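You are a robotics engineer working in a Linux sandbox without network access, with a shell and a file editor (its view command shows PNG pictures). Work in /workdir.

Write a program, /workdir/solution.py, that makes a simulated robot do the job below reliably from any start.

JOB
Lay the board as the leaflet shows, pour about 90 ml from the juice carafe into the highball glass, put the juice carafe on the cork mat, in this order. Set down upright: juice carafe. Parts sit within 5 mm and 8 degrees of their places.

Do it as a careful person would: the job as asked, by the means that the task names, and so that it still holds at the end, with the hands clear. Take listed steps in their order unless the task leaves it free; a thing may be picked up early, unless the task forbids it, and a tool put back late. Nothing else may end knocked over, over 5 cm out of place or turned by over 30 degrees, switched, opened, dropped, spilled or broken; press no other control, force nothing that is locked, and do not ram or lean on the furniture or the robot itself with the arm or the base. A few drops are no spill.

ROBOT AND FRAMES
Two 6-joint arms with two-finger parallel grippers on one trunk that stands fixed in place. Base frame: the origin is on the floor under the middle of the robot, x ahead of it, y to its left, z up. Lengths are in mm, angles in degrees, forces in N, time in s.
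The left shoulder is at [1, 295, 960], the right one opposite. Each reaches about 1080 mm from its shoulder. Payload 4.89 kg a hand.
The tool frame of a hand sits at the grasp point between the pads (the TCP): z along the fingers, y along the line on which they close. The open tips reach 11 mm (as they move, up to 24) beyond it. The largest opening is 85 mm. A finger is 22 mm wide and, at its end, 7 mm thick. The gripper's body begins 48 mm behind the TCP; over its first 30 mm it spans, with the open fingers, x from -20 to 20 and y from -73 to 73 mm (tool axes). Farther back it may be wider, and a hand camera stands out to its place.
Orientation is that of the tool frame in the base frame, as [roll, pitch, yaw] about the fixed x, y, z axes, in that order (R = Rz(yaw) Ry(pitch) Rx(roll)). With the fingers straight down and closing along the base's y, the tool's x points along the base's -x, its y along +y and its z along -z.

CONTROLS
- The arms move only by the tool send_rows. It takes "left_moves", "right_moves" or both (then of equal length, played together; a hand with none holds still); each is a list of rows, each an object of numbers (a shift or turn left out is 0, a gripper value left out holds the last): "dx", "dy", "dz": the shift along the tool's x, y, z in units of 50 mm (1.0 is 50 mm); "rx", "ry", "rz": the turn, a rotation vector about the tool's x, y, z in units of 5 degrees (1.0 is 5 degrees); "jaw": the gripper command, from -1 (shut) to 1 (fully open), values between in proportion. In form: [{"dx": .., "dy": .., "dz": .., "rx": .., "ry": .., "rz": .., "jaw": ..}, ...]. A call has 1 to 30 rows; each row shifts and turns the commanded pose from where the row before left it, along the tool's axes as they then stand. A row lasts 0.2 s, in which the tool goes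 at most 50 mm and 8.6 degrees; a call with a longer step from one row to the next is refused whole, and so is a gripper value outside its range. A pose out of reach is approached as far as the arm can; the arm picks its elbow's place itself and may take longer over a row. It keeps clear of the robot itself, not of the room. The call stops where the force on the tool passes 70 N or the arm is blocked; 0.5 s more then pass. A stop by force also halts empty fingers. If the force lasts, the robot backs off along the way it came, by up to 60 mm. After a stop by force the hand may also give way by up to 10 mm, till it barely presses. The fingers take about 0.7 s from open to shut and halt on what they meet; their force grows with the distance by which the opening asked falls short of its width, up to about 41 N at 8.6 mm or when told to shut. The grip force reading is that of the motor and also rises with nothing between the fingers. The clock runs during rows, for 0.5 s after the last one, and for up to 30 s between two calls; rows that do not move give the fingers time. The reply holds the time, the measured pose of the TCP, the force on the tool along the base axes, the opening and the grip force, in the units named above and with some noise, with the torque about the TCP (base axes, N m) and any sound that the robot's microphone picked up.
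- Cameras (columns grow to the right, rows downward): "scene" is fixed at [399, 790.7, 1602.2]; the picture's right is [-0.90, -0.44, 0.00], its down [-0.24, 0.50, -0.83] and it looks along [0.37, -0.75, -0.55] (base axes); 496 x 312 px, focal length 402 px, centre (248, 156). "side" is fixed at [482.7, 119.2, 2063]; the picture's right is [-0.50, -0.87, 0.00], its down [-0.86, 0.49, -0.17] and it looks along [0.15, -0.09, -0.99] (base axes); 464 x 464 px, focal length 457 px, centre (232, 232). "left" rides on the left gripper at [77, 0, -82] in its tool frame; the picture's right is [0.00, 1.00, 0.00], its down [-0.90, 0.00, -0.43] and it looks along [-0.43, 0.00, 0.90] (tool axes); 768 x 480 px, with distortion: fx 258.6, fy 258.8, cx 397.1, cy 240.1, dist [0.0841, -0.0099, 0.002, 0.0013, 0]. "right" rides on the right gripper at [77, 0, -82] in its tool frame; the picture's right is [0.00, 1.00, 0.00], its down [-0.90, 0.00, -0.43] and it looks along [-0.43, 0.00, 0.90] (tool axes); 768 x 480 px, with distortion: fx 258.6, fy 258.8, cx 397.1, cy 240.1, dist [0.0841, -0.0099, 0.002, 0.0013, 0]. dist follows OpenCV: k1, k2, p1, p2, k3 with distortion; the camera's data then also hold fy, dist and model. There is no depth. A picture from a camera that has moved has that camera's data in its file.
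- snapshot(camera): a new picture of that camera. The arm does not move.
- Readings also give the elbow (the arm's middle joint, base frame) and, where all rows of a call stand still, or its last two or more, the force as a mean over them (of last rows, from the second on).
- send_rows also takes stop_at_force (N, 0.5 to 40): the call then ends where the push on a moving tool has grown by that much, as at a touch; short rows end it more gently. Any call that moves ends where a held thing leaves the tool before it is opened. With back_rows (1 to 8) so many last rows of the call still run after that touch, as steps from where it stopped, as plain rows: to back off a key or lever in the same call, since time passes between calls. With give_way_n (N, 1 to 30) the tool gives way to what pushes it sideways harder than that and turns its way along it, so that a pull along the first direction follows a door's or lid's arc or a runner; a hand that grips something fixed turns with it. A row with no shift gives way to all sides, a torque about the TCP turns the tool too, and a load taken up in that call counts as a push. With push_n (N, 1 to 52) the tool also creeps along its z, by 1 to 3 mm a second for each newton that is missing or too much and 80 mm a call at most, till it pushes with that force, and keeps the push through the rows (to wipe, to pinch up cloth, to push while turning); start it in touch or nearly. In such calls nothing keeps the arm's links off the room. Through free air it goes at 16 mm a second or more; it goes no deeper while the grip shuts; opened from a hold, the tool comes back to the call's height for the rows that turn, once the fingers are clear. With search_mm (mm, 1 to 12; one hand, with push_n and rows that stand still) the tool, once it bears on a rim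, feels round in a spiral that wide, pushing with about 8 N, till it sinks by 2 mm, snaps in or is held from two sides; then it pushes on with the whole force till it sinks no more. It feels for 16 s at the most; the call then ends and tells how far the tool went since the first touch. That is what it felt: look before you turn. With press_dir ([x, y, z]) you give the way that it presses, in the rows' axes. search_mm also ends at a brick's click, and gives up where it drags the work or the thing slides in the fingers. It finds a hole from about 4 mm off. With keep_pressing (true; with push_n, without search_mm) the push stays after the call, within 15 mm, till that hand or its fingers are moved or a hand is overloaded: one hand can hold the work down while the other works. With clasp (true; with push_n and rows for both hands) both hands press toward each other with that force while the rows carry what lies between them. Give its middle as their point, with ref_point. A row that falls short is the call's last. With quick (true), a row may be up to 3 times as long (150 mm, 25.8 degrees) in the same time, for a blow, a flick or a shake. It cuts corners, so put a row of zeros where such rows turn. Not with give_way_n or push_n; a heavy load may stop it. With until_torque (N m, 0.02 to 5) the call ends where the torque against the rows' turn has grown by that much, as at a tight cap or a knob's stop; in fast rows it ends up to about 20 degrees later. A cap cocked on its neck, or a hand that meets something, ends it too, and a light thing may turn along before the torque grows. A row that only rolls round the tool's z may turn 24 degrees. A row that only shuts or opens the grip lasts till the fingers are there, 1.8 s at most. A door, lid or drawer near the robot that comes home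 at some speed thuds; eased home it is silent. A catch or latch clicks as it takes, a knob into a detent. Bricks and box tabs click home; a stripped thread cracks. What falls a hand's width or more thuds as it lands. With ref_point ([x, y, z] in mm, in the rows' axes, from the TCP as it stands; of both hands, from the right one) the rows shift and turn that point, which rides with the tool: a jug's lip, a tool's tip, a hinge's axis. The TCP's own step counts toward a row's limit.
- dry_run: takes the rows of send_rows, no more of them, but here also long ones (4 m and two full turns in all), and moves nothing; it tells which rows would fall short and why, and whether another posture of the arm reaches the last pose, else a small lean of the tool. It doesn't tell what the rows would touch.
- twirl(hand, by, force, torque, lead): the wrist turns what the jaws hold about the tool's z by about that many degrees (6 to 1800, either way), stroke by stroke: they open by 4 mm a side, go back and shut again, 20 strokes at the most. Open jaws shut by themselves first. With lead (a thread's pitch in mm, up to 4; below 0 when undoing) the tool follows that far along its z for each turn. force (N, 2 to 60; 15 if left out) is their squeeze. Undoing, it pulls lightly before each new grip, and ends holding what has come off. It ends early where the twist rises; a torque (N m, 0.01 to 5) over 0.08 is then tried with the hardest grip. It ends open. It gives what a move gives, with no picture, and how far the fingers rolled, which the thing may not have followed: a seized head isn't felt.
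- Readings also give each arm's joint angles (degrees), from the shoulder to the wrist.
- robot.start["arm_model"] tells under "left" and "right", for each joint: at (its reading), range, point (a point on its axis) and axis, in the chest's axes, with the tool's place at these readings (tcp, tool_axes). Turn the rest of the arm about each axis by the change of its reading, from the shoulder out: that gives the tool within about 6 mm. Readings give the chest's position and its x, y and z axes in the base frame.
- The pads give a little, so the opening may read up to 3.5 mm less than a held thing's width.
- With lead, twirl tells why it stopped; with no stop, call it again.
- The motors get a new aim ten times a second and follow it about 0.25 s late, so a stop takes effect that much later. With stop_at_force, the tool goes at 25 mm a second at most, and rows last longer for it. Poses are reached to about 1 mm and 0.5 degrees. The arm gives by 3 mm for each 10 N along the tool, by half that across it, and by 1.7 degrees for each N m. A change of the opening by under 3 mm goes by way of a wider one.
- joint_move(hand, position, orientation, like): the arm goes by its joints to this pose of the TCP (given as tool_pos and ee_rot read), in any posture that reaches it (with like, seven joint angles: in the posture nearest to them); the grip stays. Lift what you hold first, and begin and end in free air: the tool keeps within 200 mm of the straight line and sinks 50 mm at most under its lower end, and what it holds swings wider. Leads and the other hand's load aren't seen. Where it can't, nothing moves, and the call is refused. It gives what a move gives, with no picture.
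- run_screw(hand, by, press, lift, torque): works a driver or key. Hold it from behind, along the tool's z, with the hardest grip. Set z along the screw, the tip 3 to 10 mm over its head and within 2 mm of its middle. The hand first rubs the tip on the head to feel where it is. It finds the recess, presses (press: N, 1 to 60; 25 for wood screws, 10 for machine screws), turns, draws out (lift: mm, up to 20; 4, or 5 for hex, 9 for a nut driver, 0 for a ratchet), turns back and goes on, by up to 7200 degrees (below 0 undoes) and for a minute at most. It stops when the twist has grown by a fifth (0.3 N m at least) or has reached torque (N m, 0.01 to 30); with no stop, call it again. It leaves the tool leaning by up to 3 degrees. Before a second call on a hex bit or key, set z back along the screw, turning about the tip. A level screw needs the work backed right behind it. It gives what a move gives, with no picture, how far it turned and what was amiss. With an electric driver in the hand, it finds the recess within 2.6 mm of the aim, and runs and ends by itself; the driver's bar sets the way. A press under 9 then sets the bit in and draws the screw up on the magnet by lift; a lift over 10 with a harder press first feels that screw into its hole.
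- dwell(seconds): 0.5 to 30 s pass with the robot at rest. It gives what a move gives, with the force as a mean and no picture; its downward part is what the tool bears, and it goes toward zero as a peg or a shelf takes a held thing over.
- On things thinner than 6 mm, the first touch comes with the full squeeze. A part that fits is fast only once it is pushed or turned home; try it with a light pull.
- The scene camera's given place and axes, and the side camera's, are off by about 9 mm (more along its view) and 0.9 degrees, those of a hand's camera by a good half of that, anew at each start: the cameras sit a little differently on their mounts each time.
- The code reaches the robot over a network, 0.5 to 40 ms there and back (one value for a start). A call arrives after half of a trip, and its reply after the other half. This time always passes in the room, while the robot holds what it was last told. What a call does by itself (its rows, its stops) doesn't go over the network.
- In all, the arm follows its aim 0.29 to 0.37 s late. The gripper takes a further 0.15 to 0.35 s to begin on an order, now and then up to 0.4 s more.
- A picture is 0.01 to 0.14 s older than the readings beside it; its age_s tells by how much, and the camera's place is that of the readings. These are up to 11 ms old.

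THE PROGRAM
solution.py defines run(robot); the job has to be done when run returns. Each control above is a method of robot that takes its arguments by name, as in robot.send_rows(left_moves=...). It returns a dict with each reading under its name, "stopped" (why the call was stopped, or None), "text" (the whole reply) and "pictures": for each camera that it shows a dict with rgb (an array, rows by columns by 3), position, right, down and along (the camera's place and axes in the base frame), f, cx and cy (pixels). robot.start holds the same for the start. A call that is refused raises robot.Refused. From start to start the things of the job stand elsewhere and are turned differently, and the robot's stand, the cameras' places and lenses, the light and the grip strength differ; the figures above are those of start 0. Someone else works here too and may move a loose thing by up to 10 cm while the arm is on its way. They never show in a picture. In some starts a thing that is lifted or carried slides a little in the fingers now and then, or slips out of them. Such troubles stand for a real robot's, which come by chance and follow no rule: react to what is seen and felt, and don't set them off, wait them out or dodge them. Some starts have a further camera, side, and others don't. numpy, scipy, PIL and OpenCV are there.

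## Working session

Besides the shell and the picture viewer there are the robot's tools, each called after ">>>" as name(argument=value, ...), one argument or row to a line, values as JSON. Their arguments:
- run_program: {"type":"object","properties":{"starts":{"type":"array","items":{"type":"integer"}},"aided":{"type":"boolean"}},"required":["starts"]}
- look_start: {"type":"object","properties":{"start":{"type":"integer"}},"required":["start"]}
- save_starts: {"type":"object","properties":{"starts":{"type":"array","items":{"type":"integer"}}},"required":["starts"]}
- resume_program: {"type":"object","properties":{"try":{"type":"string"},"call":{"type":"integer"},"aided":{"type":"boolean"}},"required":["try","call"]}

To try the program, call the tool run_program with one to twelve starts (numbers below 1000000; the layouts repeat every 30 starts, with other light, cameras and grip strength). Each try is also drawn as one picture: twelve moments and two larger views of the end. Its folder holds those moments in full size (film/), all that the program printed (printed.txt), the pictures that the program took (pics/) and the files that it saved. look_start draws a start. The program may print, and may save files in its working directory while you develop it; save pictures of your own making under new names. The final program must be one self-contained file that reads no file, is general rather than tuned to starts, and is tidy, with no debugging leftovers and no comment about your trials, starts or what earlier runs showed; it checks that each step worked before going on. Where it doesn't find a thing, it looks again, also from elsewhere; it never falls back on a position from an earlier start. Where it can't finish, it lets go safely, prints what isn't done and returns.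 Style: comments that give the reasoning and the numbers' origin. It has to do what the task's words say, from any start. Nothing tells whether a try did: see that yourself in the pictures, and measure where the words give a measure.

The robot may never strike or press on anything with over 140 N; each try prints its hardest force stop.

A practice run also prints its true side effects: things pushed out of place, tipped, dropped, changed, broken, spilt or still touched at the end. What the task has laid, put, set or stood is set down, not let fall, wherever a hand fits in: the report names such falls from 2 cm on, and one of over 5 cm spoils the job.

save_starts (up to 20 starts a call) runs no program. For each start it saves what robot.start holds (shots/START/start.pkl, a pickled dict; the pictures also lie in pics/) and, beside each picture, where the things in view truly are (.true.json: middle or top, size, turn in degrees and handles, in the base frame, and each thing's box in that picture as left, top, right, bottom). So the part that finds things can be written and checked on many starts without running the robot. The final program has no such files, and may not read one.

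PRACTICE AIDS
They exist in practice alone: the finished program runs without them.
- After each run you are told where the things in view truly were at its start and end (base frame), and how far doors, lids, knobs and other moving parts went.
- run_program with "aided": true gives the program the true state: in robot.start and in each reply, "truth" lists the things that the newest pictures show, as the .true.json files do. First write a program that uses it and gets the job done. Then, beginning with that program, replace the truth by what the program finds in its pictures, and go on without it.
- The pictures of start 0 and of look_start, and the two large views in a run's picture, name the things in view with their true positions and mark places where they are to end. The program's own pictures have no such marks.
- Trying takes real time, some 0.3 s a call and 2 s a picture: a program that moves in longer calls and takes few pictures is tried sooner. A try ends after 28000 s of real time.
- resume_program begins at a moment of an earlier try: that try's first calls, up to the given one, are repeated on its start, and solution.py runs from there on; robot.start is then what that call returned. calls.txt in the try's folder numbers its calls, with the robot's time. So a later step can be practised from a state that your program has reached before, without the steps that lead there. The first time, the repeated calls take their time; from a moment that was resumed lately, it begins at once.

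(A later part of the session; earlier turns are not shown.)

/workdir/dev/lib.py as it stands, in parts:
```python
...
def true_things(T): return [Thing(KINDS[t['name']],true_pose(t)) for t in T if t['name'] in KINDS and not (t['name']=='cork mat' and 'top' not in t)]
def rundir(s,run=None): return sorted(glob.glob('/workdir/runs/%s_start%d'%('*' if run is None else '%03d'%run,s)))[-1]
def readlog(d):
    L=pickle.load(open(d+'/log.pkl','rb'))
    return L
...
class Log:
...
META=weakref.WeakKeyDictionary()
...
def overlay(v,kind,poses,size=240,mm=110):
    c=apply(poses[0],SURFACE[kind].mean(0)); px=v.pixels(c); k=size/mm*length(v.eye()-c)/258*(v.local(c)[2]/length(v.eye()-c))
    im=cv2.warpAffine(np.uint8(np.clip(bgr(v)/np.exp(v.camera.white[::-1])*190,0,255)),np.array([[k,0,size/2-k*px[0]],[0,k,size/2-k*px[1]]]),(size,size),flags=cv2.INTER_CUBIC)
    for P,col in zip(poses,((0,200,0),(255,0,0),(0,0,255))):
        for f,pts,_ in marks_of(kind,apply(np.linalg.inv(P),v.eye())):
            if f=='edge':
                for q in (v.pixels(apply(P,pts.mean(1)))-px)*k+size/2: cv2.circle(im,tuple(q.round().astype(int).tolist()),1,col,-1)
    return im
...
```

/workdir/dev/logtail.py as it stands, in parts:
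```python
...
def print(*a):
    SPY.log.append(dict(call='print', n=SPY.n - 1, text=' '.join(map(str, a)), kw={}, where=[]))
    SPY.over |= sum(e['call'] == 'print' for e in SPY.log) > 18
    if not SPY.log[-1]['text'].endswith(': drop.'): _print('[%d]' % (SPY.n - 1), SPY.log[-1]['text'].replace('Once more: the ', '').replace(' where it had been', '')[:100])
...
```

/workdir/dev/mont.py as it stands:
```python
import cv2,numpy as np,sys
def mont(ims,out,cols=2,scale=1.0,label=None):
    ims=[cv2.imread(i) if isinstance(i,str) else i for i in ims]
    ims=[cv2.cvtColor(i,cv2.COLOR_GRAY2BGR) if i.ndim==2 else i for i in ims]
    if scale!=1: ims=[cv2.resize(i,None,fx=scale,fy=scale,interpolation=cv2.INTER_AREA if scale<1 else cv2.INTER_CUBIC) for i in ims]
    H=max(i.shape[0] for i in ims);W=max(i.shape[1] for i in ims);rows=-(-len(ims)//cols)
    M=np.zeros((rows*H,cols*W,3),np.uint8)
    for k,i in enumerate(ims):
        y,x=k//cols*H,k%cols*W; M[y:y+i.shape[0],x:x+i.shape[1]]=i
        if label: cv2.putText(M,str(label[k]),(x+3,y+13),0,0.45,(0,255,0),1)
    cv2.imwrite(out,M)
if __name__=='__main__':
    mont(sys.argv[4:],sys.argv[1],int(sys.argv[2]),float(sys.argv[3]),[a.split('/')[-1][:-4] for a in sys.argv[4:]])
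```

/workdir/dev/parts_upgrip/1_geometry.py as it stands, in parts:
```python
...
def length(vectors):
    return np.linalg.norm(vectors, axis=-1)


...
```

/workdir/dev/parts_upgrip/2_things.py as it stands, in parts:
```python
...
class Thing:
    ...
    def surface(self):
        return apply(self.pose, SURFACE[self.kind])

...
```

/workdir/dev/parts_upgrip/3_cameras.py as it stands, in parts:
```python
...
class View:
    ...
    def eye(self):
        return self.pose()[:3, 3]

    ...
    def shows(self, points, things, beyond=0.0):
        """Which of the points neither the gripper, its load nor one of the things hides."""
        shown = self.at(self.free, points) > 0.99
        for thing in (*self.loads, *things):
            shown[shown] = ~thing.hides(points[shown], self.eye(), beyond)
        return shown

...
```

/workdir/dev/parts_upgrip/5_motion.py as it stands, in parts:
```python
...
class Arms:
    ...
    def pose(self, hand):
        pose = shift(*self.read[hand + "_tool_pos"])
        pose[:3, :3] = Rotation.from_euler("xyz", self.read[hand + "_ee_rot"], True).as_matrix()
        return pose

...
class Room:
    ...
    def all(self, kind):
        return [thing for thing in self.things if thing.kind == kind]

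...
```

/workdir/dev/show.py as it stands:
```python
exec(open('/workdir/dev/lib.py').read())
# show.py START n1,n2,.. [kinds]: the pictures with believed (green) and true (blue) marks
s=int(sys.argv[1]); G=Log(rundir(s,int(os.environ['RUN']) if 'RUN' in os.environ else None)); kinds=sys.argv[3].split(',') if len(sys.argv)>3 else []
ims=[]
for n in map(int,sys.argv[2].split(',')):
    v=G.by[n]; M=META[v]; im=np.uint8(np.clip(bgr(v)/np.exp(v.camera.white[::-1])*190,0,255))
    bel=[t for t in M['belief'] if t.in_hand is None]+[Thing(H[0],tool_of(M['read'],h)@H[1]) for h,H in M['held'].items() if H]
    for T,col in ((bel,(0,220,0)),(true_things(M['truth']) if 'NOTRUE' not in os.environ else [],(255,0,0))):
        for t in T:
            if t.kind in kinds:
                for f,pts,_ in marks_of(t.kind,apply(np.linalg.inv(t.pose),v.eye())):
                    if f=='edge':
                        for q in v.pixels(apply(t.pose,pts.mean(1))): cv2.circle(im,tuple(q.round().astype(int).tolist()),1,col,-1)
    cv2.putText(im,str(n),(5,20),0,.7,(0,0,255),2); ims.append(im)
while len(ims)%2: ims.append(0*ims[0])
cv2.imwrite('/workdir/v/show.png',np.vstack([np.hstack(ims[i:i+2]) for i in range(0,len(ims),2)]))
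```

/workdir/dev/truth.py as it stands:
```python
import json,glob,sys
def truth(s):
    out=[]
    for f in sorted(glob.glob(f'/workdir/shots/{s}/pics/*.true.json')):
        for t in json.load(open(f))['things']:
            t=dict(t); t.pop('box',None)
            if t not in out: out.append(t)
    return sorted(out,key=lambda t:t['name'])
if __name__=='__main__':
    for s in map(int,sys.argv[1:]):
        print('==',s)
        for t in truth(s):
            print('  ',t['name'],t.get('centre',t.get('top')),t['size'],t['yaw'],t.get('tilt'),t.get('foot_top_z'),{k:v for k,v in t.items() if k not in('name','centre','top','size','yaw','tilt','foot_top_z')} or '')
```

```bash
cd /workdir; cat dev/parts/5_motion*; for s in 300 302 309 310 307; do echo == $s; cat runs/023_start$s/printed.txt | cut -c1-150 | head -40; done
```

```text
# ---------------------------------------------------------------- moving

QUICK, STEADY, GENTLE = (46.0, 8.0), (26.0, 7.0), (12.0, 3.0)      # mm and degrees to a row
STILL = {"dx": 0.0}


def blend(a, b, parts, upright=False, swing=None):
    """Poses at these parts of the way from a to b, turning about the vertical by swing.

    With upright the tool's lean turns along, so that what it holds is never tipped."""
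    (lean_a, yaw_a), (lean_b, yaw_b) = lean_and_yaw(a), lean_and_yaw(b)
    swing = wrapped(yaw_b - yaw_a) if swing is None else swing
    along = 1j * np.radians(swing) * upright
    poses = []
    for part in parts:
        lean = ((1 - part) * complex(*lean_a) * np.exp(part * along)
                + part * complex(*lean_b) * np.exp((part - 1) * along))
        poses.append(shift(*(1 - part) * a[:3, 3] + part * b[:3, 3])
                     @ leaning((lean.real, lean.imag), yaw_a + part * swing))
    return poses


def steps_between(a, b, pace):
    way = between(a, b)
    return max(length(way[:3, 3]) / pace[0], length(turn_of(way)) / pace[1])


def eased(a, b, pace, upright=False):
    """One pose a row from a to b, starting and ending slowly."""
    steps = steps_between(a, b, pace)
    count = int(np.ceil(steps + min(steps, 2.0)))
    speed = np.minimum(np.minimum(np.arange(count), np.arange(count)[::-1]) + 1, 3)
    return blend(a, b, np.cumsum(speed) / max(speed.sum(), 1), upright)


def other(hand):
    return HANDS[hand == "left"]


class Arms:
    """Moves the hands, and keeps the latest readings and the poses last commanded."""

    def __init__(self, robot):
        self.robot, self.read = robot, robot.start
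        self.aim = {hand: self.pose(hand) for hand in HANDS}
        self.base = {hand: np.add(robot.start["chest position"],
                                  robot.start["arm_model"][hand]["point"][0]) for hand in HANDS}

    def pose(self, hand):
        pose = shift(*self.read[hand + "_tool_pos"])
        pose[:3, :3] = Rotation.from_euler("xyz", self.read[hand + "_ee_rot"], True).as_matrix()
        return pose

    def opening(self, hand):
        return self.read[hand + "_width"]

    def send(self, hand, rows, **options):
        self.read = self.robot.send_rows(**{hand + "_moves": rows}, **options)
        if self.read["stopped"]:
            self.aim[hand] = self.pose(hand)
        return self.read["stopped"]

    def follow(self, hand, poses, **options):
        """Go through the poses, one a row. Returns why the arm stopped early, if it did."""
        rows = []
        for pose in poses:
            # A step that is too long for a row is split.
            count = max(int(np.ceil(steps_between(self.aim[hand], pose, (49.5, 8.5)))), 1)
            for part in blend(self.aim[hand], pose, np.arange(1, count + 1) / count):
                step = between(self.aim[hand], part)
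                rows.append(dict(zip(("dx", "dy", "dz", "rx", "ry", "rz"),
                                     np.r_[step[:3, 3] / 50, turn_of(step) / 5].tolist())))
                self.aim[hand] = part
        for first in range(0, len(rows), 30):
            if self.send(hand, rows[first:first + 30], **options):
                return self.read["stopped"]
        # Rows are relative, so the aim is drawn toward the reading lest small errors add up.
        short = steps_between(self.pose(hand), self.aim[hand], (10.0, 4.0)) > 1
        self.aim[hand] = blend(self.aim[hand], self.pose(hand), [1.0 if short else 0.45])[0]
        return "it fell short" if short else None

    def move(self, hand, stations, pace=QUICK, upright=False):
        """Go straight from one station to the next."""
        legs = [eased(a, b, pace, upright) for a, b in zip([self.aim[hand], *stations], stations)]
        while legs:
            poses = legs.pop(0)
            while legs and len(poses) + len(legs[0]) <= 30:     # a call ends at a station
                poses += legs.pop(0)
            why = self.follow(hand, poses)
            if why:
                raise Failed(f"the {hand} arm stopped on its way: {why}")

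    def feel(self, hand, pose, force=3.0, step=1.5):
        """Go slowly toward a pose until something is touched. Returns whether it was."""
        count = int(np.ceil(steps_between(self.aim[hand], pose, (step, 1.0))))
        poses = blend(self.aim[hand], pose, np.arange(1, count + 1) / count)
        return bool(self.follow(hand, poses, stop_at_force=force))

    def rest(self, hand, rows=2):
        self.send(hand, [STILL] * rows)

    def jaws(self, hand, opening):
        if abs(self.opening(hand) - opening) > 1:
            self.send(hand, [{"jaw": float(2 * opening / WIDE_OPEN - 1)}])
        return self.opening(hand)


class Room:
    """What stands where, and how the arms get past it."""

    def __init__(self, arms):
        self.arms, self.things = arms, []
        self.held = dict.fromkeys(HANDS)
        self.bare = None        # points of the counter, and the room on bare marble round each
        self.joint_low = {hand: JOINT_LOW.copy() for hand in HANDS}

    def mind_edge(self, normal, distance):
        """The shoulders hang lower than the counter, so they may not swing within 8 mm of its edge."""
        radius, inward = SHOULDER_CORNER
        for hand, base in self.arms.base.items():
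            gap = distance - base @ normal - 8.0
            if 0 < gap < radius:
                outward = np.arctan2(np.sign(base[1]) * normal[1], normal[0]) - np.arccos(gap / radius)
                self.joint_low[hand][0] = -np.degrees(outward) - inward

    def all(self, kind):
        return [thing for thing in self.things if thing.kind == kind]

    def the(self, kind):
        if not self.all(kind):
            raise Failed(f"the {kind} was not found")
        return self.all(kind)[0]

    def besides(self, thing):
        """The other things that stand about."""
        return [each for each in self.things if each is not thing and each.in_hand is None]

    def balls(self, hand, poses, opening, load=None):
        on_tool = hand_balls(round(opening))
        if load:
            points = apply(load.in_hand, SURFACE[load.kind])
            on_tool = np.vstack([on_tool, np.c_[points, np.zeros(len(points))]])
        return np.concatenate([carried(poses, on_tool), solve_arm(self.arms.base[hand], poses)[1]], 1)

    def crowding(self, hand, poses, opening, load=None, near=(), things=None):
        """How tight each pose is: 0 in the open, infinite out of reach or in contact.

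        The fingers and the load may touch the things named in near, and the counter."""
        poses = np.reshape(poses, (-1, 4, 4))
        joints = solve_arm(self.arms.base[hand], poses)[0]
        slack = np.minimum(joints - self.joint_low[hand], JOINT_HIGH - joints)
        cost = np.where(slack.min(1) > 0, 0.5 * (np.maximum(1 - slack / 18, 0) ** 2).sum(1), np.inf)
        reached = np.flatnonzero(slack.min(1) > 0)
        balls = self.balls(hand, poses[reached], opening, load)
        centres, radii = balls[..., :3], balls[..., 3]
        bulky = radii > 0

        def penalty(gaps, wished):
            tight = np.maximum(1 - gaps / wished, 0).max(1, initial=0)
            return np.where(gaps.min(1, initial=np.inf) > 1.5, 2 * tight ** 2, np.inf)

        cost[reached] += penalty(np.where(bulky, centres[..., 2] - radii - COUNTER, np.inf), 14.0)
        for thing in self.things if things is None else things:
            if thing.in_hand is None:
                surface = thing.surface()
                close = np.all((centres > surface.min(0) - 85) & (centres < surface.max(0) + 85), -1)
                close &= bulky | (thing not in near)
                gaps = np.full(close.shape, np.inf)
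                gaps[close] = thing.distance(centres[close]) - radii[close]
                cost[reached] += penalty(gaps, 10.0 if thing in near else 12.0 + radii / 4)
        return cost

    def gap_between_arms(self, hand, poses, opening=WIDE_OPEN, other_pose=None, other_opening=WIDE_OPEN):
        other_pose = self.arms.aim[other(hand)] if other_pose is None else other_pose
        theirs = self.balls(other(hand), other_pose[None], other_opening)[0]
        theirs = theirs[theirs[:, 3] > 0]
        ours = self.balls(hand, np.reshape(poses, (-1, 4, 4)), opening)
        ours = ours[:, ours[0, :, 3] > 0, None]
        return (length(ours[..., :3] - theirs[:, :3]) - ours[..., 3] - theirs[:, 3]).min((1, 2))

    def route(self, hand, start, goal, opening, load=None, things=None, alone=False):
        """Stations of the shortest way that keeps its distance, or None.

        A way may rise, draw back toward the shoulder, step aside, or turn the long way round.
        A load stays level, and an open vessel rather goes round things than over them."""
        upright, vessel = bool(load), bool(load) and load.kind in ROUND
        swing = wrapped(lean_and_yaw(goal)[1] - lean_and_yaw(start)[1])
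        across = np.cross(UP, goal[:3, 3] - start[:3, 3]) / max(apart(start, goal), 1.0)

        def drawn_up(pose, rise, back):
            inward = (self.arms.base[hand] - pose[:3, 3])[:2]
            top = pose[2, 3] if rise is None else max(start[2, 3], goal[2, 3]) + rise
            return shift(*back * inward / length(inward), top - pose[2, 3]) @ pose

        def detour(rise, back, aside, extra_turn):
            climb = 0.0 if rise is None else 0.05 + rise / (150.0 if vessel else 500.0)
            return climb + back / 600.0 + abs(aside) / 500.0 + 0.2 * extra_turn

        best, least = None, np.inf
        for way in sorted(product((None, 0, 40, 85, 120, 160), (0, 50, 110), (0, -70, 70, -150, 150), (0, 1)),
                          key=lambda way: detour(*way)):
            if detour(*way) >= least:
                break
            rise, back, aside, extra_turn = way
            stations = [start, drawn_up(start, rise, back), drawn_up(goal, rise, back), goal]
            if aside or extra_turn:
                long_way = swing - 360 * extra_turn * np.sign(swing)
                middle = blend(*stations[1:3], [0.5], upright, long_way)[0]
                stations.insert(2, shift(*aside * across) @ middle)
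            if not in_range(solve_arm(self.arms.base[hand], np.array(stations[1:]))[0]).all():
                continue
            poses = np.array([pose for a, b in zip(stations, stations[1:])
                              for pose in eased(a, b, (20.0, 9.0), upright)[1:]] + [goal])
            joints = solve_arm(self.arms.base[hand], poses)[0]
            if in_range(joints).all() and (alone or self.gap_between_arms(hand, poses).min() > 20):
                cost = detour(*way) + self.crowding(hand, poses, opening, load, (), things).sum()
                if cost < least:
                    best, least = stations[1:], cost
        return best

    def go(self, hand, goal):
        arms, load = self.arms, self.held[hand]
        if self.crowding(hand, arms.aim[hand], arms.opening(hand), load)[0] == np.inf:
            arms.feel(hand, raised(arms.aim[hand], 50), 8.0, 4.0)       # out of a tight spot first
        stations = self.route(hand, arms.aim[hand], goal, arms.opening(hand), load)
        if stations is None:
            raise Failed(f"the {hand} arm finds no free way")
        arms.move(hand, stations, STEADY if load else QUICK, upright=bool(load))

    def park(self, hand):
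        """Take the hand back before its own shoulder, high over the counter's edge."""
        base = self.arms.base[hand]
        goal = shift(base[0] + 300, base[1] * 1.1, COUNTER + 330) @ DOWN
        if steps_between(self.arms.aim[hand], goal, QUICK) > 0.5:
            self.go(hand, goal)
== 300
[67] DROP cube
[90] DROP cube
[157] cube did not show.
[187] DROP wedge
[214] Once more: no grip took the wedge from where it lay.
[230] Once more: no grip took the wedge from where it lay.
[246] Once more: no grip took the wedge from where it lay.
[256] Once more: no grip took the wedge from where it lay.
[266] Once more: no grip took the wedge from where it lay.
[276] Once more: no grip took the wedge from where it lay.
[286] Once more: no grip took the wedge from where it lay.
[296] Once more: no grip took the wedge from where it lay.
[306] Once more: no grip took the wedge from where it lay.
[316] Once more: no grip took the wedge from where it lay.
[326] Once more: no grip took the wedge from where it lay.
[336] Once more: no grip took the wedge from where it lay.
[346] Once more: no grip took the wedge from where it lay.
[356] Once more: no grip took the wedge from where it lay.
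[366] Once more: no grip took the wedge from where it lay.
real 1231 cpu 317 sim 837 calls 367
== 302
[66] glass did not show.
[78] DROP cube
[320] Giving up: the cube was not found.
[321] Not done: the ice cubes into the glass; the orange wedge onto the rim; the ramekin into its recess; 
real 1104 cpu 299 sim 713 calls 322
== 309
[67] DROP cube
[110] DROP cube
[173] DROP wedge
[202] Once more: no grip took the wedge from where it lay.
[217] Once more: no grip took the wedge from where it lay.
[230] Once more: no grip took the wedge from where it lay.
[243] Once more: no grip took the wedge from where it lay.
[256] Once more: no grip took the wedge from where it lay.
[269] Once more: no grip took the wedge from where it lay.
[282] Once more: no grip took the wedge from where it lay.
[295] Once more: no grip took the wedge from where it lay.
[308] Once more: no grip took the wedge from where it lay.
[321] Once more: no grip took the wedge from where it lay.
[334] Once more: no grip took the wedge from where it lay.
[347] Once more: no grip took the wedge from where it lay.
[360] Once more: no grip took the wedge from where it lay.
[373] Once more: no grip took the wedge from where it lay.
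[386] Once more: no grip took the wedge from where it lay.
[399] Once more: no grip took the wedge from where it lay.
real 1333 cpu 354 sim 958 calls 400
== 310
[88] DROP cube
[115] cube did not show.
[348] Giving up: the cube was not found.
[349] Not done: the ice cubes into the glass; the orange wedge onto the rim; the ramekin into its recess; 
real 1123 cpu 290 sim 784 calls 350
== 307
[128] DROP cube
[151] DROP cube
[155] Not done: the ice cubes into the glass; the orange wedge onto the rim; the ramekin into its recess; 
real 611 cpu 125 sim 334 calls 156
Traceback (most recent call last):
  File "solution.py", line 2208, in run
    try: _run(spy); AFTER()
         ~~~~^^^^^
  File "solution.py", line 2165, in run
    job.work()
    ~~~~~~~~^^
  File "solution.py", line 2130, in work
    self.catch_up()
    ~~~~~~~~~~~~~^^
  File "solution.py", line 2115, in catch_up
    self.eyes.search(load, hand)
    ~~~~~~~~~~~~~~~~^^^^^^^^^^^^
  File "solution.py", line 1389, in search
    self.review(thing, hand)
    ~~~~~~~~~~~^^^^^^^^^^^^^
  File "solution.py", line 1384, in review
    self.take_stock(area, self.look_round(hand, area + (top - COUNTER) * UP, 3))
    ~~~~~~~~~~~~~~~^^^^^^^^^^^^^^^^^^^^^^^^^^^^^^^^^^^^^^^^^^^^^^^^^^^^^^^^^^^^^
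  File "solution.py", line 1295, in take_stock
    for sighting in find(kind, area, views, self.room.besides(None)):
                    ~~~~^^^^^^^^^^^^^^^^^^^^^^^^^^^^^^^^^^^^^^^^^^^^
  File "solution.py", line 935, in find
    for guess in [g for z in heights for g in guesses(kind, area, COUNTER + z, views, others, count)]:
                                              ~~~~~~~^^^^^^^^^^^^^^^^^^^^^^^^^^^^^^^^^^^^^^^^^^^^^^^
  File "solution.py", line 874, in guesses
    score = score + cv2.filter2D(np.float32(part(plans[feature, points.flat[2]])), -1,
                    ~~~~~~~~~~~~^^^^^^^^^^^^^^^^^^^^^^^^^^^^^^^^^^^^^^^^^^^^^^^^^^^^^^
cv2.error: OpenCV(4.12.0) :-1: error: (-5:Bad argument) in function 'filter2D'
> Overload resolution failed:
```

```bash
cd /workdir; cat > /tmp/a.py <<'E'
exec(open('/workdir/dev/lib.py').read())
for s,a,b in ((300,66,104),(309,66,124),(302,77,90),(310,87,100)):
    L=readlog(rundir(s)); print('==',s)
    for e in L:
        if a<=e['n']<=b:
            if e['call']=='print': print('>>',e['text'])
            if e['call']=='snapshot' and 'look_round' in e['where']:
                print(e['n'],[ (t.kind[0],t.pose[:3,3].round().astype(int).tolist()) for t in true_things(e['truth']) if t.kind in('cube','glass')])
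            if e.get('stopped')=='drop':
                h=[k for k in e['kw']][0][:-6]; print('drop at',e[h+'_tool_pos'])
E
python3 /tmp/a.py
```

```text
== 300
drop at [735.5, -79.3, 1173.9]
>> Once more: the right arm stopped on its way: drop.
73 [('g', [758, -67, 960]), ('c', [715, -90, 967]), ('c', [1006, 347, 945]), ('c', [643, 320, 945]), ('c', [761, 176, 945])]
76 [('g', [758, -67, 960]), ('c', [715, -90, 967]), ('c', [1006, 347, 945]), ('c', [643, 320, 945]), ('c', [761, 176, 945])]
79 [('g', [758, -67, 960]), ('c', [715, -90, 967]), ('c', [1006, 347, 945]), ('c', [643, 320, 945]), ('c', [761, 176, 945])]
drop at [683.5, 184.2, 1077.5]
>> Once more: the left arm stopped on its way: drop.
96 [('g', [758, -67, 960]), ('c', [715, -90, 967]), ('c', [1006, 347, 945]), ('c', [674, 226, 945]), ('c', [761, 176, 945])]
99 [('g', [758, -67, 960]), ('c', [715, -90, 967]), ('c', [1006, 347, 945]), ('c', [674, 226, 945]), ('c', [761, 176, 945])]
102 [('g', [758, -67, 960]), ('c', [715, -90, 967]), ('c', [1006, 347, 945]), ('c', [674, 226, 945]), ('c', [761, 176, 945])]
== 309
drop at [726.5, -82.8, 1171.3]
>> Once more: the right arm stopped on its way: drop.
73 [('g', [727, -84, 960]), ('c', [820, 303, 949]), ('c', [703, -95, 1105]), ('c', [813, 252, 949]), ('c', [643, 271, 945])]
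76 [('g', [727, -84, 960]), ('c', [820, 303, 949]), ('c', [703, -95, 1105]), ('c', [813, 252, 949]), ('c', [643, 271, 945])]
79 [('g', [727, -84, 960]), ('c', [820, 303, 949]), ('c', [703, -95, 1105]), ('c', [813, 252, 949]), ('c', [643, 271, 945])]
drop at [801.1, 211.0, 1047.6]
>> Once more: the left arm stopped on its way: drop.
116 [('g', [727, -84, 960]), ('c', [820, 303, 949]), ('c', [689, -172, 967]), ('c', [810, 246, 949]), ('c', [726, -85, 974])]
119 [('g', [727, -84, 960]), ('c', [820, 303, 949]), ('c', [689, -172, 967]), ('c', [810, 246, 949]), ('c', [726, -85, 974])]
122 [('g', [727, -84, 960]), ('c', [820, 303, 949]), ('c', [689, -172, 967]), ('c', [810, 246, 949]), ('c', [726, -85, 974])]
== 302
drop at [609.1, -109.5, 1172.4]
>> Once more: the right arm stopped on its way: drop.
84 [('g', [648, -94, 960]), ('c', [650, -91, 973]), ('c', [970, 142, 945]), ('c', [955, 259, 945]), ('c', [761, 208, 949])]
87 [('g', [648, -94, 960]), ('c', [650, -91, 973]), ('c', [970, 142, 945]), ('c', [955, 259, 945]), ('c', [761, 208, 949])]
90 [('g', [648, -94, 960]), ('c', [650, -91, 973]), ('c', [970, 142, 945]), ('c', [955, 259, 945]), ('c', [761, 208, 949])]
== 310
drop at [733.5, 9.1, 1172.4]
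>> Once more: the left arm stopped on its way: drop.
94 [('g', [733, 8, 960]), ('c', [763, 135, 945]), ('c', [734, 6, 972]), ('c', [729, 4, 1000]), ('c', [722, 405, 949])]
98 [('g', [733, 8, 960]), ('c', [763, 135, 945]), ('c', [734, 6, 972]), ('c', [729, 4, 1000]), ('c', [722, 405, 949])]
```

```bash
cd /workdir; cat dev/crop.py; NOTRUE=1 python3 dev/show.py 300 73,76,79; sed -n 1,140p dev/parts/3_cameras.py
```

```text
exec(open('/workdir/dev/lib.py').read())
# crop.py kind s:n s:n ... : in-hand crops with the believed outline
ims=[]; LG={}
for a in sys.argv[2:]:
    s,n=map(int,a.split(':')); G=LG.setdefault(s,None) or Log(rundir(s)); LG={s:G}; v=G.by[n]; M=META[v]
    P=[tool_of(M['read'],h)@H[1] for h,H in M['held'].items() if H] or [b.pose for b in M['belief'] if b.kind==sys.argv[1]]
    P=sorted(P,key=lambda p:length(p[:3,3]-v.eye()))[:1]
    im=overlay(v,sys.argv[1],P,300,int(os.environ.get('MM',120))); cv2.putText(im,a,(5,20),0,.6,(0,0,255),2); ims.append(im)
while len(ims)%4: ims.append(0*ims[0])
cv2.imwrite('/workdir/v/show.png',np.vstack([np.hstack(ims[i:i+4]) for i in range(0,len(ims),4)]))


# ---------------------------------------------------------------- cameras

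# Ranges of brightness, red over green and green over blue (see View.tones), sampled on the things.
COLOURS = {
    "wood": ((-1.7, -0.35), (0.09, 0.48), (-0.08, 0.26)),
    "cork": ((-0.95, -0.15), (0.18, 0.34), (0.26, 0.44)),
    "juice": ((-3.0, 0.0), (0.36, 9.0), (-0.3, 0.17)),
    "peel": ((-2.2, 0.2), (0.33, 1.2), (0.52, 9.0)),
    "almond": ((-2.2, -0.6), (0.3, 0.6), (0.18, 0.52)),
    "copper": ((-0.5, 0.6), (0.09, 0.32), (0.1, 0.36)),
    "china": ((-0.35, 0.4), (-0.08, 0.08), (-0.1, 0.08)),
    "steel": ((-2.0, -0.3), (-0.12, 0.16), (-0.15, 0.18)),
}


def blur(image, sigma):
    return cv2.GaussianBlur(np.asarray(image, np.float32), (0, 0), sigma)


def disc(radius):
    return cv2.getStructuringElement(cv2.MORPH_ELLIPSE, (2 * radius + 1, 2 * radius + 1))


def sample(image, pixels):
    """The image at pixels of any shape; zero outside it."""
    flat = pixels.reshape(-1, pixels.shape[-2], 2).astype(np.float32)
    values = cv2.remap(image, flat, None, cv2.INTER_LINEAR)
    return values.reshape(pixels.shape[:-1] + image.shape[2:])


def level_grid(low, high, z, step):
    """Points of a level plane, x along the first axis."""
    x, y = np.meshgrid(*[np.arange(a, b + step, step) for a, b in zip(low, high)], indexing="ij")
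    return np.stack([x, y, z + 0 * x], -1)


def edge_field(tones):
    """Edges as vectors at twice their angle, so that either side may be the darker one.

    Each is scaled by the strongest edge near it: faint glass counts as much as dark wood."""
    across, down = [cv2.Scharr(blur(tones, 0.6), cv2.CV_32F, *way) / 32 for way in ((1, 0), (0, 1))]
    xx, yy, xy = [blur(np.einsum("ijk,ijk->ij", a, b), 0.7)
                  for a, b in ((across, across), (down, down), (across, down))]
    floor = 3 * np.median(xx + yy) + 0.012 ** 2         # the grain, and the marble's clouds
    return np.dstack([yy - xx, -2 * xy]) / (cv2.dilate(xx + yy, disc(2)) + floor)[..., None]


def stated_pose(picture):
    pose = shift(*picture["position"])
    axes = np.c_[picture["right"], picture["down"], picture["along"]]
    pose[:3, :3] = Rotation.from_matrix(axes).as_matrix()
    return pose


class Camera:
    """A lens, the error of its stated place, and the colour in which it shows the marble."""

    def __init__(self, picture, tool=None):
        self.shape = picture["rgb"].shape[:2]
        self.focal = np.array([picture["f"], picture.get("fy", picture["f"])])
        self.centre = np.array([picture["cx"], picture["cy"]]) - 0.5    # stated from pixel corners
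        self.warp = np.array(picture.get("dist", np.zeros(5)), float)
        self.on_tool = None if tool is None else between(tool, stated_pose(picture))
        self.error = np.zeros(6)
        self.balance([picture["rgb"]])

    def balance(self, pictures):
        """The marble is the brightest large surface; the very brightest pixels mirror lamps."""
        logs = np.log(np.concatenate([rgb[::4, ::4].reshape(-1, 3) for rgb in pictures]) + 8.0)
        order = np.argsort(logs.sum(1))
        self.white = np.median(logs[order[int(0.65 * len(order)):int(0.92 * len(order))]], 0)

    def mount(self):
        return shift(*self.error[:3]) @ spin(self.error[3:])

    def pixels(self, points):
        """Project points given in the camera's frame, by OpenCV's lens model."""
        x, y = np.moveaxis(points[..., :2] / np.maximum(points[..., 2:], 1.0), -1, 0).clip(-4, 4)
        k1, k2, p1, p2, _ = self.warp
        r = np.minimum(x * x + y * y, 4.0)
        gain = 1 + k1 * r + k2 * r * r + 2 * p1 * y + 2 * p2 * x
        return np.stack([x * gain + p2 * r, y * gain + p1 * r], -1) * self.focal + self.centre

    def rays(self, pixels):
        flat = ((pixels - self.centre) / self.focal).reshape(-1, 1, 2)
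        ideal = cv2.undistortPointsIter(flat, np.eye(3), self.warp, None, None, (3, 20, 1e-7))
        return np.c_[ideal[:, 0], np.ones(len(flat))].reshape(pixels.shape[:-1] + (3,))

    def past_fingers(self, opening):
        """1 for the pixels that the gripper does not hide."""
        if self.on_tool is None:
            return np.ones(self.shape, np.float32)
        eye = self.on_tool @ self.mount()
        coarse = np.dstack(np.meshgrid(*[np.arange(1.5, n, 4) for n in self.shape[::-1]]))
        rays = self.rays(coarse) @ eye[:3, :3].T
        tip, pad = tip_reach(opening), opening / 2
        hidden = np.zeros(coarse.shape[:2], bool)
        for x in (-12, -6, 0, 6, 12):       # slices through finger, linkage and body
            hit = eye[:3, 3] + rays * ((x - eye[0, 3]) / np.minimum(rays[..., :1], -1e-3))
            out, back = np.abs(hit[..., 1]) - pad, tip - hit[..., 2]
            hidden |= (back > 3) & (out > -1) & (out < 14)
            hidden |= ((back > 37) & (out > (40 - back) * pad / 45)
                       & (out < 33 + (back - 43) * max(32 - pad, 0) / 38))
            hidden |= (back > tip + 46) & (out < 20)
        free = cv2.resize(np.float32(~hidden), self.shape[::-1]) > 0.99
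        return cv2.erode(np.float32(free), disc(2), borderValue=0)


class View:
    """One picture, with the maps that are drawn from it."""

    def __init__(self, camera, picture, tool=None, opening=WIDE_OPEN, load=None):
        self.camera, self.rgb = camera, picture["rgb"]
        # A hand camera's stated place strays by some 2 mm from the tool's measured pose.
        self.stated = stated_pose(picture) if tool is None else tool @ camera.on_tool
        self.opening, self.loads = opening, [Thing(load.kind, tool @ load.in_hand)] if load else []

    def pose(self):
        return self.stated @ self.camera.mount()

    def eye(self):
        return self.pose()[:3, 3]

    def local(self, points):
        return apply(np.linalg.inv(self.pose()), points)

    def pixels(self, points):
        return self.camera.pixels(self.local(points))

    def at(self, image, points):
        return sample(image, self.pixels(points))

    def grain(self, points):
        """Millimetres of a level surface to the pixel."""
        away = self.eye() - points
        return length(away) ** 2 / np.maximum(away[..., 2], 1.0) / self.camera.focal[0]

    @cached_property
```

View /workdir/v/show.png

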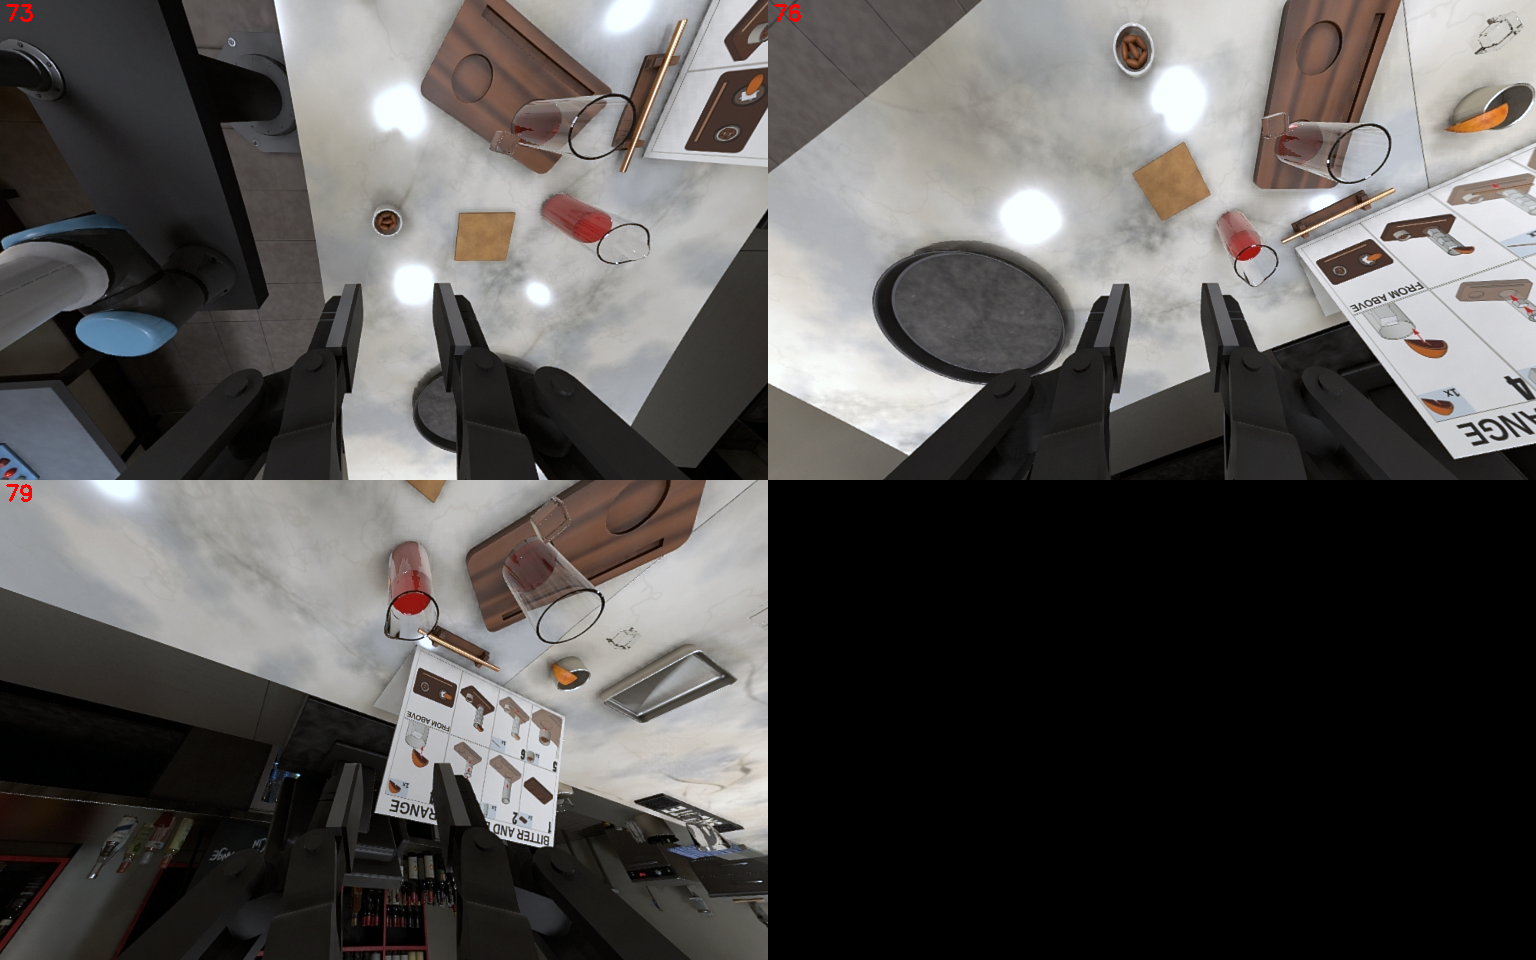

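```bash
cd /workdir; sed -n 140,205p dev/parts/3_cameras.py; cat > /tmp/a.py <<'E'
exec(open('/workdir/dev/lib.py').read())
ims=[]
for s in (300,309):
    G=Log(rundir(s)); C=[]
    for v in G.views:
        for t in true_things(META[v]['truth']):
            if t.kind=='cube' and abs(t.pose[2,3]-967)<1:
                S=t.surface()
                if v.shows(S,[b for b in META[v]['belief'] if b.in_hand is None and b.kind!='board']).mean()>.8: C.append((length(v.eye()-S.mean(0)),META[v]['n'],v,t.pose))
    C.sort(key=lambda c:c[0]); keep=[]
    for d,n,v,P in C:
        if all(length(v.eye()-k[2].eye())>40 for k in keep): keep.append((d,n,v,P))
    print(s,[(round(d),n) for d,n,_,_ in keep])
    for d,n,v,P in keep[:6]:
        ims.append(overlay(v,'cube',[P],220,80))
while len(ims)%6: ims.append(0*ims[0])
cv2.imwrite('/workdir/v/show.png',np.vstack([np.hstack(ims[i:i+6]) for i in range(0,len(ims),6)]))
E
python3 /tmp/a.py
```

```text
    @cached_property
    def free(self):
        return self.camera.past_fingers(self.opening)

    @cached_property
    def tones(self):
        """Brightness, red over green, and green over blue, as logarithms, the marble's being 0."""
        red, green, blue = cv2.split(np.float32(np.log(self.rgb + 8.0) - self.camera.white))
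        return (red + green + blue) / 3, blur(red - green, 0.8), blur(green - blue, 0.8)

    @cached_property
    def marble(self):
        bright, red, _ = self.tones
        return np.float32((bright > -0.55) & (np.abs(red) < 0.13)) * self.free

    @cached_property
    def edges(self):
        return edge_field(np.dstack(self.tones))

    @cached_property
    def colours(self):
        tones = np.dstack(self.tones)
        maps = {name: cv2.inRange(tones, *zip(*ranges)) for name, ranges in COLOURS.items()}
        # Peel and pulp are far warmer than marble or wood; pith, and pulp in glare, only a little.
        maps["fruit"] = np.uint8(255 * np.clip((tones[..., 1] + tones[..., 2] - 0.24) / 0.38, 0, 1))
        # Ice shows only by thin dark lines, where its edges mirror the dark room.
        bright = blur(self.tones[0], 0.6)
        ground = cv2.morphologyEx(bright, cv2.MORPH_CLOSE, disc(3))
        darker = np.clip((ground - bright - 0.035) / 0.12, 0, 1)
        maps["streaks"] = np.uint8(255 * darker * (ground > -0.9))
        # In dim light the copper is as dark as wood, but for a bright line along it.
        shine = bright - cv2.morphologyEx(bright, cv2.MORPH_OPEN, disc(6))
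        maps["copper"][(shine > 0.3) & (tones[..., 1] > 0.12) & (tones[..., 2] > 0.14)] = 255
        return maps

    def shows(self, points, things, beyond=0.0):
        """Which of the points neither the gripper, its load nor one of the things hides."""
        shown = self.at(self.free, points) > 0.99
        for thing in (*self.loads, *things):
            shown[shown] = ~thing.hides(points[shown], self.eye(), beyond)
        return shown

    def forget(self):
        """Drop the maps, after the camera has been calibrated."""
        self.__dict__ = {key: vars(self)[key] for key in ("camera", "rgb", "stated", "opening", "loads")}

    def of_load(self):
        """The same picture, for looking at the load instead of past it."""
        view = copy(self)
        view.loads = []
        return view


def veins(view, plane):
    """The marble's fine pattern as the view shows it on the plane, and where that is valid."""
    plain = cv2.erode(view.marble * (view.rgb.max(2) < 245), disc(3))
    bright, valid = cv2.split(view.at(np.dstack([view.tones[0], plain]), plane))
    valid = np.float32((valid > 0.99) & (view.grain(plane) < 3.0))
    fine, wide = [blur(bright * valid, s) / (blur(valid, s) + 1e-4) for s in (1.5, 4.0)]
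    detail = (fine - wide) * valid
    return np.tanh((detail - blur(detail, 5.0)) / 0.01) * valid, valid


def vein_matches(views, plane, reach, half=24):
    """Patches of marble found again in a second view: both views, both rays, and a weight."""
    for (a, (pattern_a, valid_a)), (b, (pattern_b, valid_b)) in combinations(
300 []
309 [(262, 199), (275, 158), (293, 256), (307, 154), (339, 380), (351, 396), (423, 186), (458, 179), (492, 182)]
```

View /workdir/v/show.png

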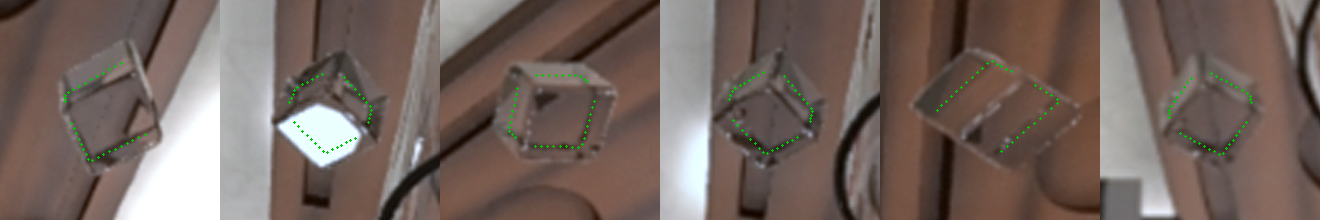

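```bash
cd /workdir; python3 dev/trace.py 309 183 222 wedge,glass | cut -c1-200; python3 dev/trace.py 300 200 246 wedge,glass | grep -v "rest" | cut -c1-200;  python3 dev/show.py 309 199,214 wedge; cp v/show.png v/s309.png; python3 dev/show.py 300 243,246 wedge; python3 -c "
import cv2,numpy as np
cv2.imwrite('v/show.png',np.vstack([cv2.imread('v/s309.png'),cv2.imread('v/show.png')]))"
```

```text
183 p/search/review/look_round/go/move R17 t377 [ 586.5 -105.5 1326. ] l13 y-15 w31.5 g0 F[-0.8 -0.5 -0.3]
184 p/search/review/look_round/go/move R17 t381 [ 674.6 -178.8 1341.2] l25 y90 w31.5 g0 F[ 0.2 -0.6 0. ]
185 search/review/look_round/snap/rest R1 t382 [ 674.6 -178.8 1341.2] l25 y90 w31.5 g0 F[-0.9 0. -0.3]
186 h_up/search/review/look_round/snap SNAP glass[727. -84. 960.] y3 wedge[667.5 -64.3 967.4] y-89
187 advance/fetch/nudge/park/go/move R15 t400 [ 359.5 -462.5 1276.3] l0 y-0 w31.5 g0 F[-0.6 -0.9 1. ]
188 advance/fetch/nudge/jaws L1 t402 [ 359.2 461.7 1276.5] l0 y0 w0.0 g19 F[-0.2 0.5 -0.2]
189 advance/fetch/nudge/go/move L17 t406 [ 683. 47.1 1039.7] l50 y-73 w0.0 g18 F[0.1 0. 0. ]
190 advance/fetch/nudge/feel L24 t411 [697.7 -4.7 995. ] l50 y-73 w0.0 g19 F[ 0. -0.4 0.2]
191 advance/fetch/nudge/feel L17 t415 [674.4 -47.9 995.4] l50 y-74 w0.0 g19 F[0.3 0.6 0. ]
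192 advance/fetch/nudge/move L8 t418 [ 659.1 1.9 1041. ] l50 y-74 w0.0 g18 F[ 0.7 0.1 -0.1]
193 e/fetch/search/review/park/go/move L16 t422 [ 357.6 461.4 1270.3] l0 y0 w0.0 g19 F[ 0. 0.1 -0.2]
194 h/search/review/look_round/go/move R15 t426 [ 658.6 -79.9 1220.6] l25 y60 w31.5 g0 F[0.4 1.6 0.8]
195 search/review/look_round/snap/rest R1 t426 [ 658.5 -80.1 1220.6] l25 y60 w31.5 g0 F[-0.9 0.4 0.2]
196 etch/search/review/look_round/snap SNAP glass[727. -84. 960.] y3 wedge[661.9 -90.1 967.4] y-65
197 h/search/review/look_round/go/move R12 t430 [ 719.2 -149.4 1172.3] l25 y120 w31.5 g0 F[ 0.4 -0.1 0. ]
198 search/review/look_round/snap/rest R1 t430 [ 719.3 -149.4 1172.3] l25 y120 w31.5 g0 F[ 0.2 -0.2 -0.7]
199 etch/search/review/look_round/snap SNAP glass[727. -84. 960.] y3 wedge[661.9 -90.1 967.4] y-65
200 h/search/review/look_round/go/move R12 t434 [ 620.2 115.7 1140.3] l0 y-180 w31.5 g0 F[-1.1 -0.5 0.5]
201 search/review/look_round/snap/rest R1 t434 [ 620.1 115.5 1140.4] l0 y-180 w31.5 g0 F[0.4 0.3 0.5]
202 etch/search/review/look_round/snap SNAP glass[727. -84. 960.] y3 wedge[661.9 -90.1 967.4] y-65
   >> Once more: no grip took the wedge from where it lay.
203 rest L4 t447 [ 357.8 461.6 1270.2] l0 y0 w0.0 g19 F[-0.3 0.3 0.1]
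204 advance/fetch/nudge/jaws R1 t449 [ 620.1 115.5 1140.4] l0 y-180 w0.0 g20 F[ 1.2 -0.3 -0.4]
205 advance/fetch/nudge/go/move R22 t454 [ 646.4 -42.3 1092.2] l25 y35 w0.0 g20 F[-0.9 0.6 -0.4]
206 advance/fetch/nudge/go/move R22 t460 [ 671.9 -199.5 1041.4] l50 y-110 w0.0 g20 F[ 0.5 0. -0.3]
207 advance/fetch/nudge/feel R24 t463 [ 682.3 -174.1 1018.7] l50 y-110 w0.0 g20 F[-0.1 1.8 2.4] STOP stopped in row 15 (right hand): the force on the tool changed by as mu
208 advance/fetch/nudge/move R8 t466 [ 662.7 -223.3 1064.3] l50 y-110 w0.0 g20 F[-0.7 0. 0.2]
209 h/search/review/look_round/go/move R10 t468 [ 483.4 -139.3 1144.2] l0 y-90 w0.0 g20 F[-0.4 0.7 0.1]
210 search/review/look_round/snap/rest R1 t469 [ 483.7 -139. 1143.7] l0 y-90 w0.0 g20 F[ 0.2 -0.3 0.6]
211 etch/search/review/look_round/snap SNAP glass[727. -84. 960.] y3 wedge[661.9 -90.1 967.4] y-65
212 h/search/review/look_round/go/move R9 t472 [ 667.1 -79.1 1194.6] l0 y-120 w0.0 g20 F[ 0.4 0.4 -0.4]
213 search/review/look_round/snap/rest R1 t473 [ 667. -79.2 1194.7] l0 y-120 w0.0 g20 F[-0.4 -0.7 0.7]
214 etch/search/review/look_round/snap SNAP glass[727. -84. 960.] y3 wedge[661.9 -90.1 967.4] y-65
215 h/search/review/look_round/go/move R9 t475 [ 710.4 -270.1 1142.1] l0 y-150 w0.0 g20 F[ 0.2 -0.3 -0.6]
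216 search/review/look_round/snap/rest R1 t476 [ 710.4 -269.8 1142.1] l0 y-150 w0.0 g20 F[-0.7 0.4 -0.5]
217 etch/search/review/look_round/snap SNAP glass[727. -84. 960.] y3 wedge[661.9 -90.1 967.4] y-65
   >> Once more: no grip took the wedge from where it lay.
218 rest L4 t492 [ 357.9 461.5 1270.2] l0 y0 w0.0 g19 F[-0.2 -0.6 -0.2]
219 advance/fetch/nudge/go/move R12 t496 [ 672.2 -199.5 1040.6] l50 y-110 w0.0 g20 F[ 0.1 -0.4 -0.2]
220 advance/fetch/nudge/feel R24 t499 [ 683.2 -172.7 1018.8] l50 y-110 w0.0 g20 F[0.1 0.3 0.5] STOP stopped in row 15 (right hand): the force on the tool changed by as mu
221 advance/fetch/nudge/move R8 t501 [ 663.1 -225.2 1062.2] l50 y-110 w0.0 g20 F[-0.2 -0.9 -0.2]
222 h/search/review/look_round/go/move R10 t504 [ 479.4 -139.9 1142.1] l1 y-90 w0.0 g20 F[ 0.3 0.3 -0.4]
200 advance/fetch/nudge/jaws L1 t411 [ 766.8 121.7 1306.1] l25 y0 w0.0 g19 F[0.3 0.9 0.1]
201 advance/fetch/nudge/go/move L18 t415 [ 774.7 70.7 1040.5] l50 y84 w0.0 g19 F[-0.2 -1.2 -0.3]
202 advance/fetch/nudge/feel L24 t421 [769.9 17.8 996.6] l50 y84 w0.0 g18 F[-0.2 0.3 0.3]
203 advance/fetch/nudge/feel L17 t425 [800.5 -22. 995.8] l50 y84 w0.0 g18 F[-0.2 0.3 0.2]
204 advance/fetch/nudge/move L8 t427 [ 807. 32. 1040.4] l50 y84 w0.0 g18 F[-0.1 0.4 0.2]
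205 e/fetch/search/review/park/go/move L18 t431 [ 356.9 460.1 1277. ] l0 y0 w0.0 g18 F[0. 0.2 0.2]
206 h/search/review/look_round/go/move R18 t436 [ 798.2 -48.5 1220.9] l25 y60 w33.5 g0 F[ 0.6 -0.2 1.2]
208 etch/search/review/look_round/snap SNAP glass[758. -67. 960.] y69 wedge[792.7 -68.7 967.4] y-58
209 h/search/review/look_round/go/move R12 t440 [ 709.3 -33.7 1173.3] l25 y0 w33.5 g0 F[ 0.4 -0.6 0.2]
211 etch/search/review/look_round/snap SNAP glass[758. -67. 960.] y69 wedge[792.7 -68.7 967.4] y-58
212 h/search/review/look_round/go/move R8 t443 [ 722.7 15.6 1172.8] l25 y-30 w33.5 g0 F[ 0.4 -0.3 -0.2]
214 etch/search/review/look_round/snap SNAP glass[758. -67. 960.] y69 wedge[792.7 -68.7 967.4] y-58
   >> Once more: no grip took the wedge from where it lay.
216 advance/fetch/nudge/park/go/move R17 t460 [ 358. -462.9 1274.1] l0 y0 w33.5 g0 F[-0.3 0.4 -0.6]
217 advance/fetch/nudge/go/move L18 t464 [ 798. 53.3 1039.5] l50 y76 w0.0 g19 F[ 0.5 -0.5 0.3]
218 advance/fetch/nudge/feel L24 t470 [781.4 4.5 995.7] l50 y76 w0.0 g19 F[ 0.7 -0.1 0.4]
219 advance/fetch/nudge/feel L18 t474 [807.5 -38.1 994.6] l50 y76 w0.0 g19 F[-0.4 -0.3 0.1]
220 advance/fetch/nudge/move L8 t476 [ 821.6 12.6 1039.7] l50 y76 w0.0 g19 F[-0.2 0. -0.2]
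221 e/fetch/search/review/park/go/move L18 t480 [ 360.5 460.9 1276.1] l0 y0 w0.0 g19 F[0.2 0. 0.3]
222 h/search/review/look_round/go/move R18 t485 [ 804.6 -61.7 1217.8] l25 y30 w33.5 g0 F[-0.2 0.5 -0.2]
224 etch/search/review/look_round/snap SNAP glass[758. -67. 960.] y69 wedge[792.6 -84.4 967.4] y-68
225 h/search/review/look_round/go/move R12 t489 [ 731.7 -1.1 1173.7] l25 y-30 w33.5 g0 F[ 0.5 -0.6 0. ]
227 etch/search/review/look_round/snap SNAP glass[758. -67. 960.] y69 wedge[792.6 -84.4 967.4] y-68
228 h/search/review/look_round/go/move R20 t494 [ 816.2 -152.8 1172.3] l25 y90 w33.5 g0 F[-0.2 0.4 -0.5]
230 etch/search/review/look_round/snap SNAP glass[758. -67. 960.] y69 wedge[792.6 -84.4 967.4] y-68
   >> Once more: no grip took the wedge from where it lay.
232 advance/fetch/nudge/park/go/move R16 t513 [ 358.9 -459. 1274.2] l0 y-0 w33.5 g0 F[0.7 0. 0.1]
233 advance/fetch/nudge/go/move L19 t517 [ 825. 48.6 1040.3] l50 y80 w0.0 g19 F[-0.5 -0.4 -0.5]
234 advance/fetch/nudge/feel L24 t523 [815.4 -3.9 997. ] l50 y80 w0.0 g19 F[-0.4 -0.2 0.3]
235 advance/fetch/nudge/feel L17 t527 [807.4 -54.1 995.5] l50 y80 w0.0 g19 F[0.1 0.7 2.8]
236 advance/fetch/nudge/move L8 t529 [ 815.6 -0.5 1039.7] l50 y80 w0.0 g19 F[-0.4 0.3 -0.7]
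237 e/fetch/search/review/park/go/move L19 t534 [ 360. 461.8 1274.8] l0 y-0 w0.0 g18 F[ 0.2 -0.6 -0.7]
238 h/search/review/look_round/go/move R17 t538 [ 798.9 -73.3 1223.4] l25 y-0 w33.5 g0 F[ 0. 0. -0.6]
240 etch/search/review/look_round/snap SNAP glass[758. -67. 960.] y69 wedge[794.1 -96.3 967.4] y-55
241 h/search/review/look_round/go/move R12 t542 [ 770.3 -158.8 1174.4] l25 y60 w33.5 g0 F[-0.3 -0.2 -0.1]
243 etch/search/review/look_round/snap SNAP glass[758. -67. 960.] y69 wedge[794.1 -96.3 967.4] y-55
244 h/search/review/look_round/go/move R16 t546 [ 735.7 -24.4 1173.3] l25 y-30 w33.5 g0 F[-0.4 -0.8 -0.4]
246 etch/search/review/look_round/snap SNAP glass[758. -67. 960.] y69 wedge[794.1 -96.3 967.4] y-55
   >> Once more: no grip took the wedge from where it lay.
```

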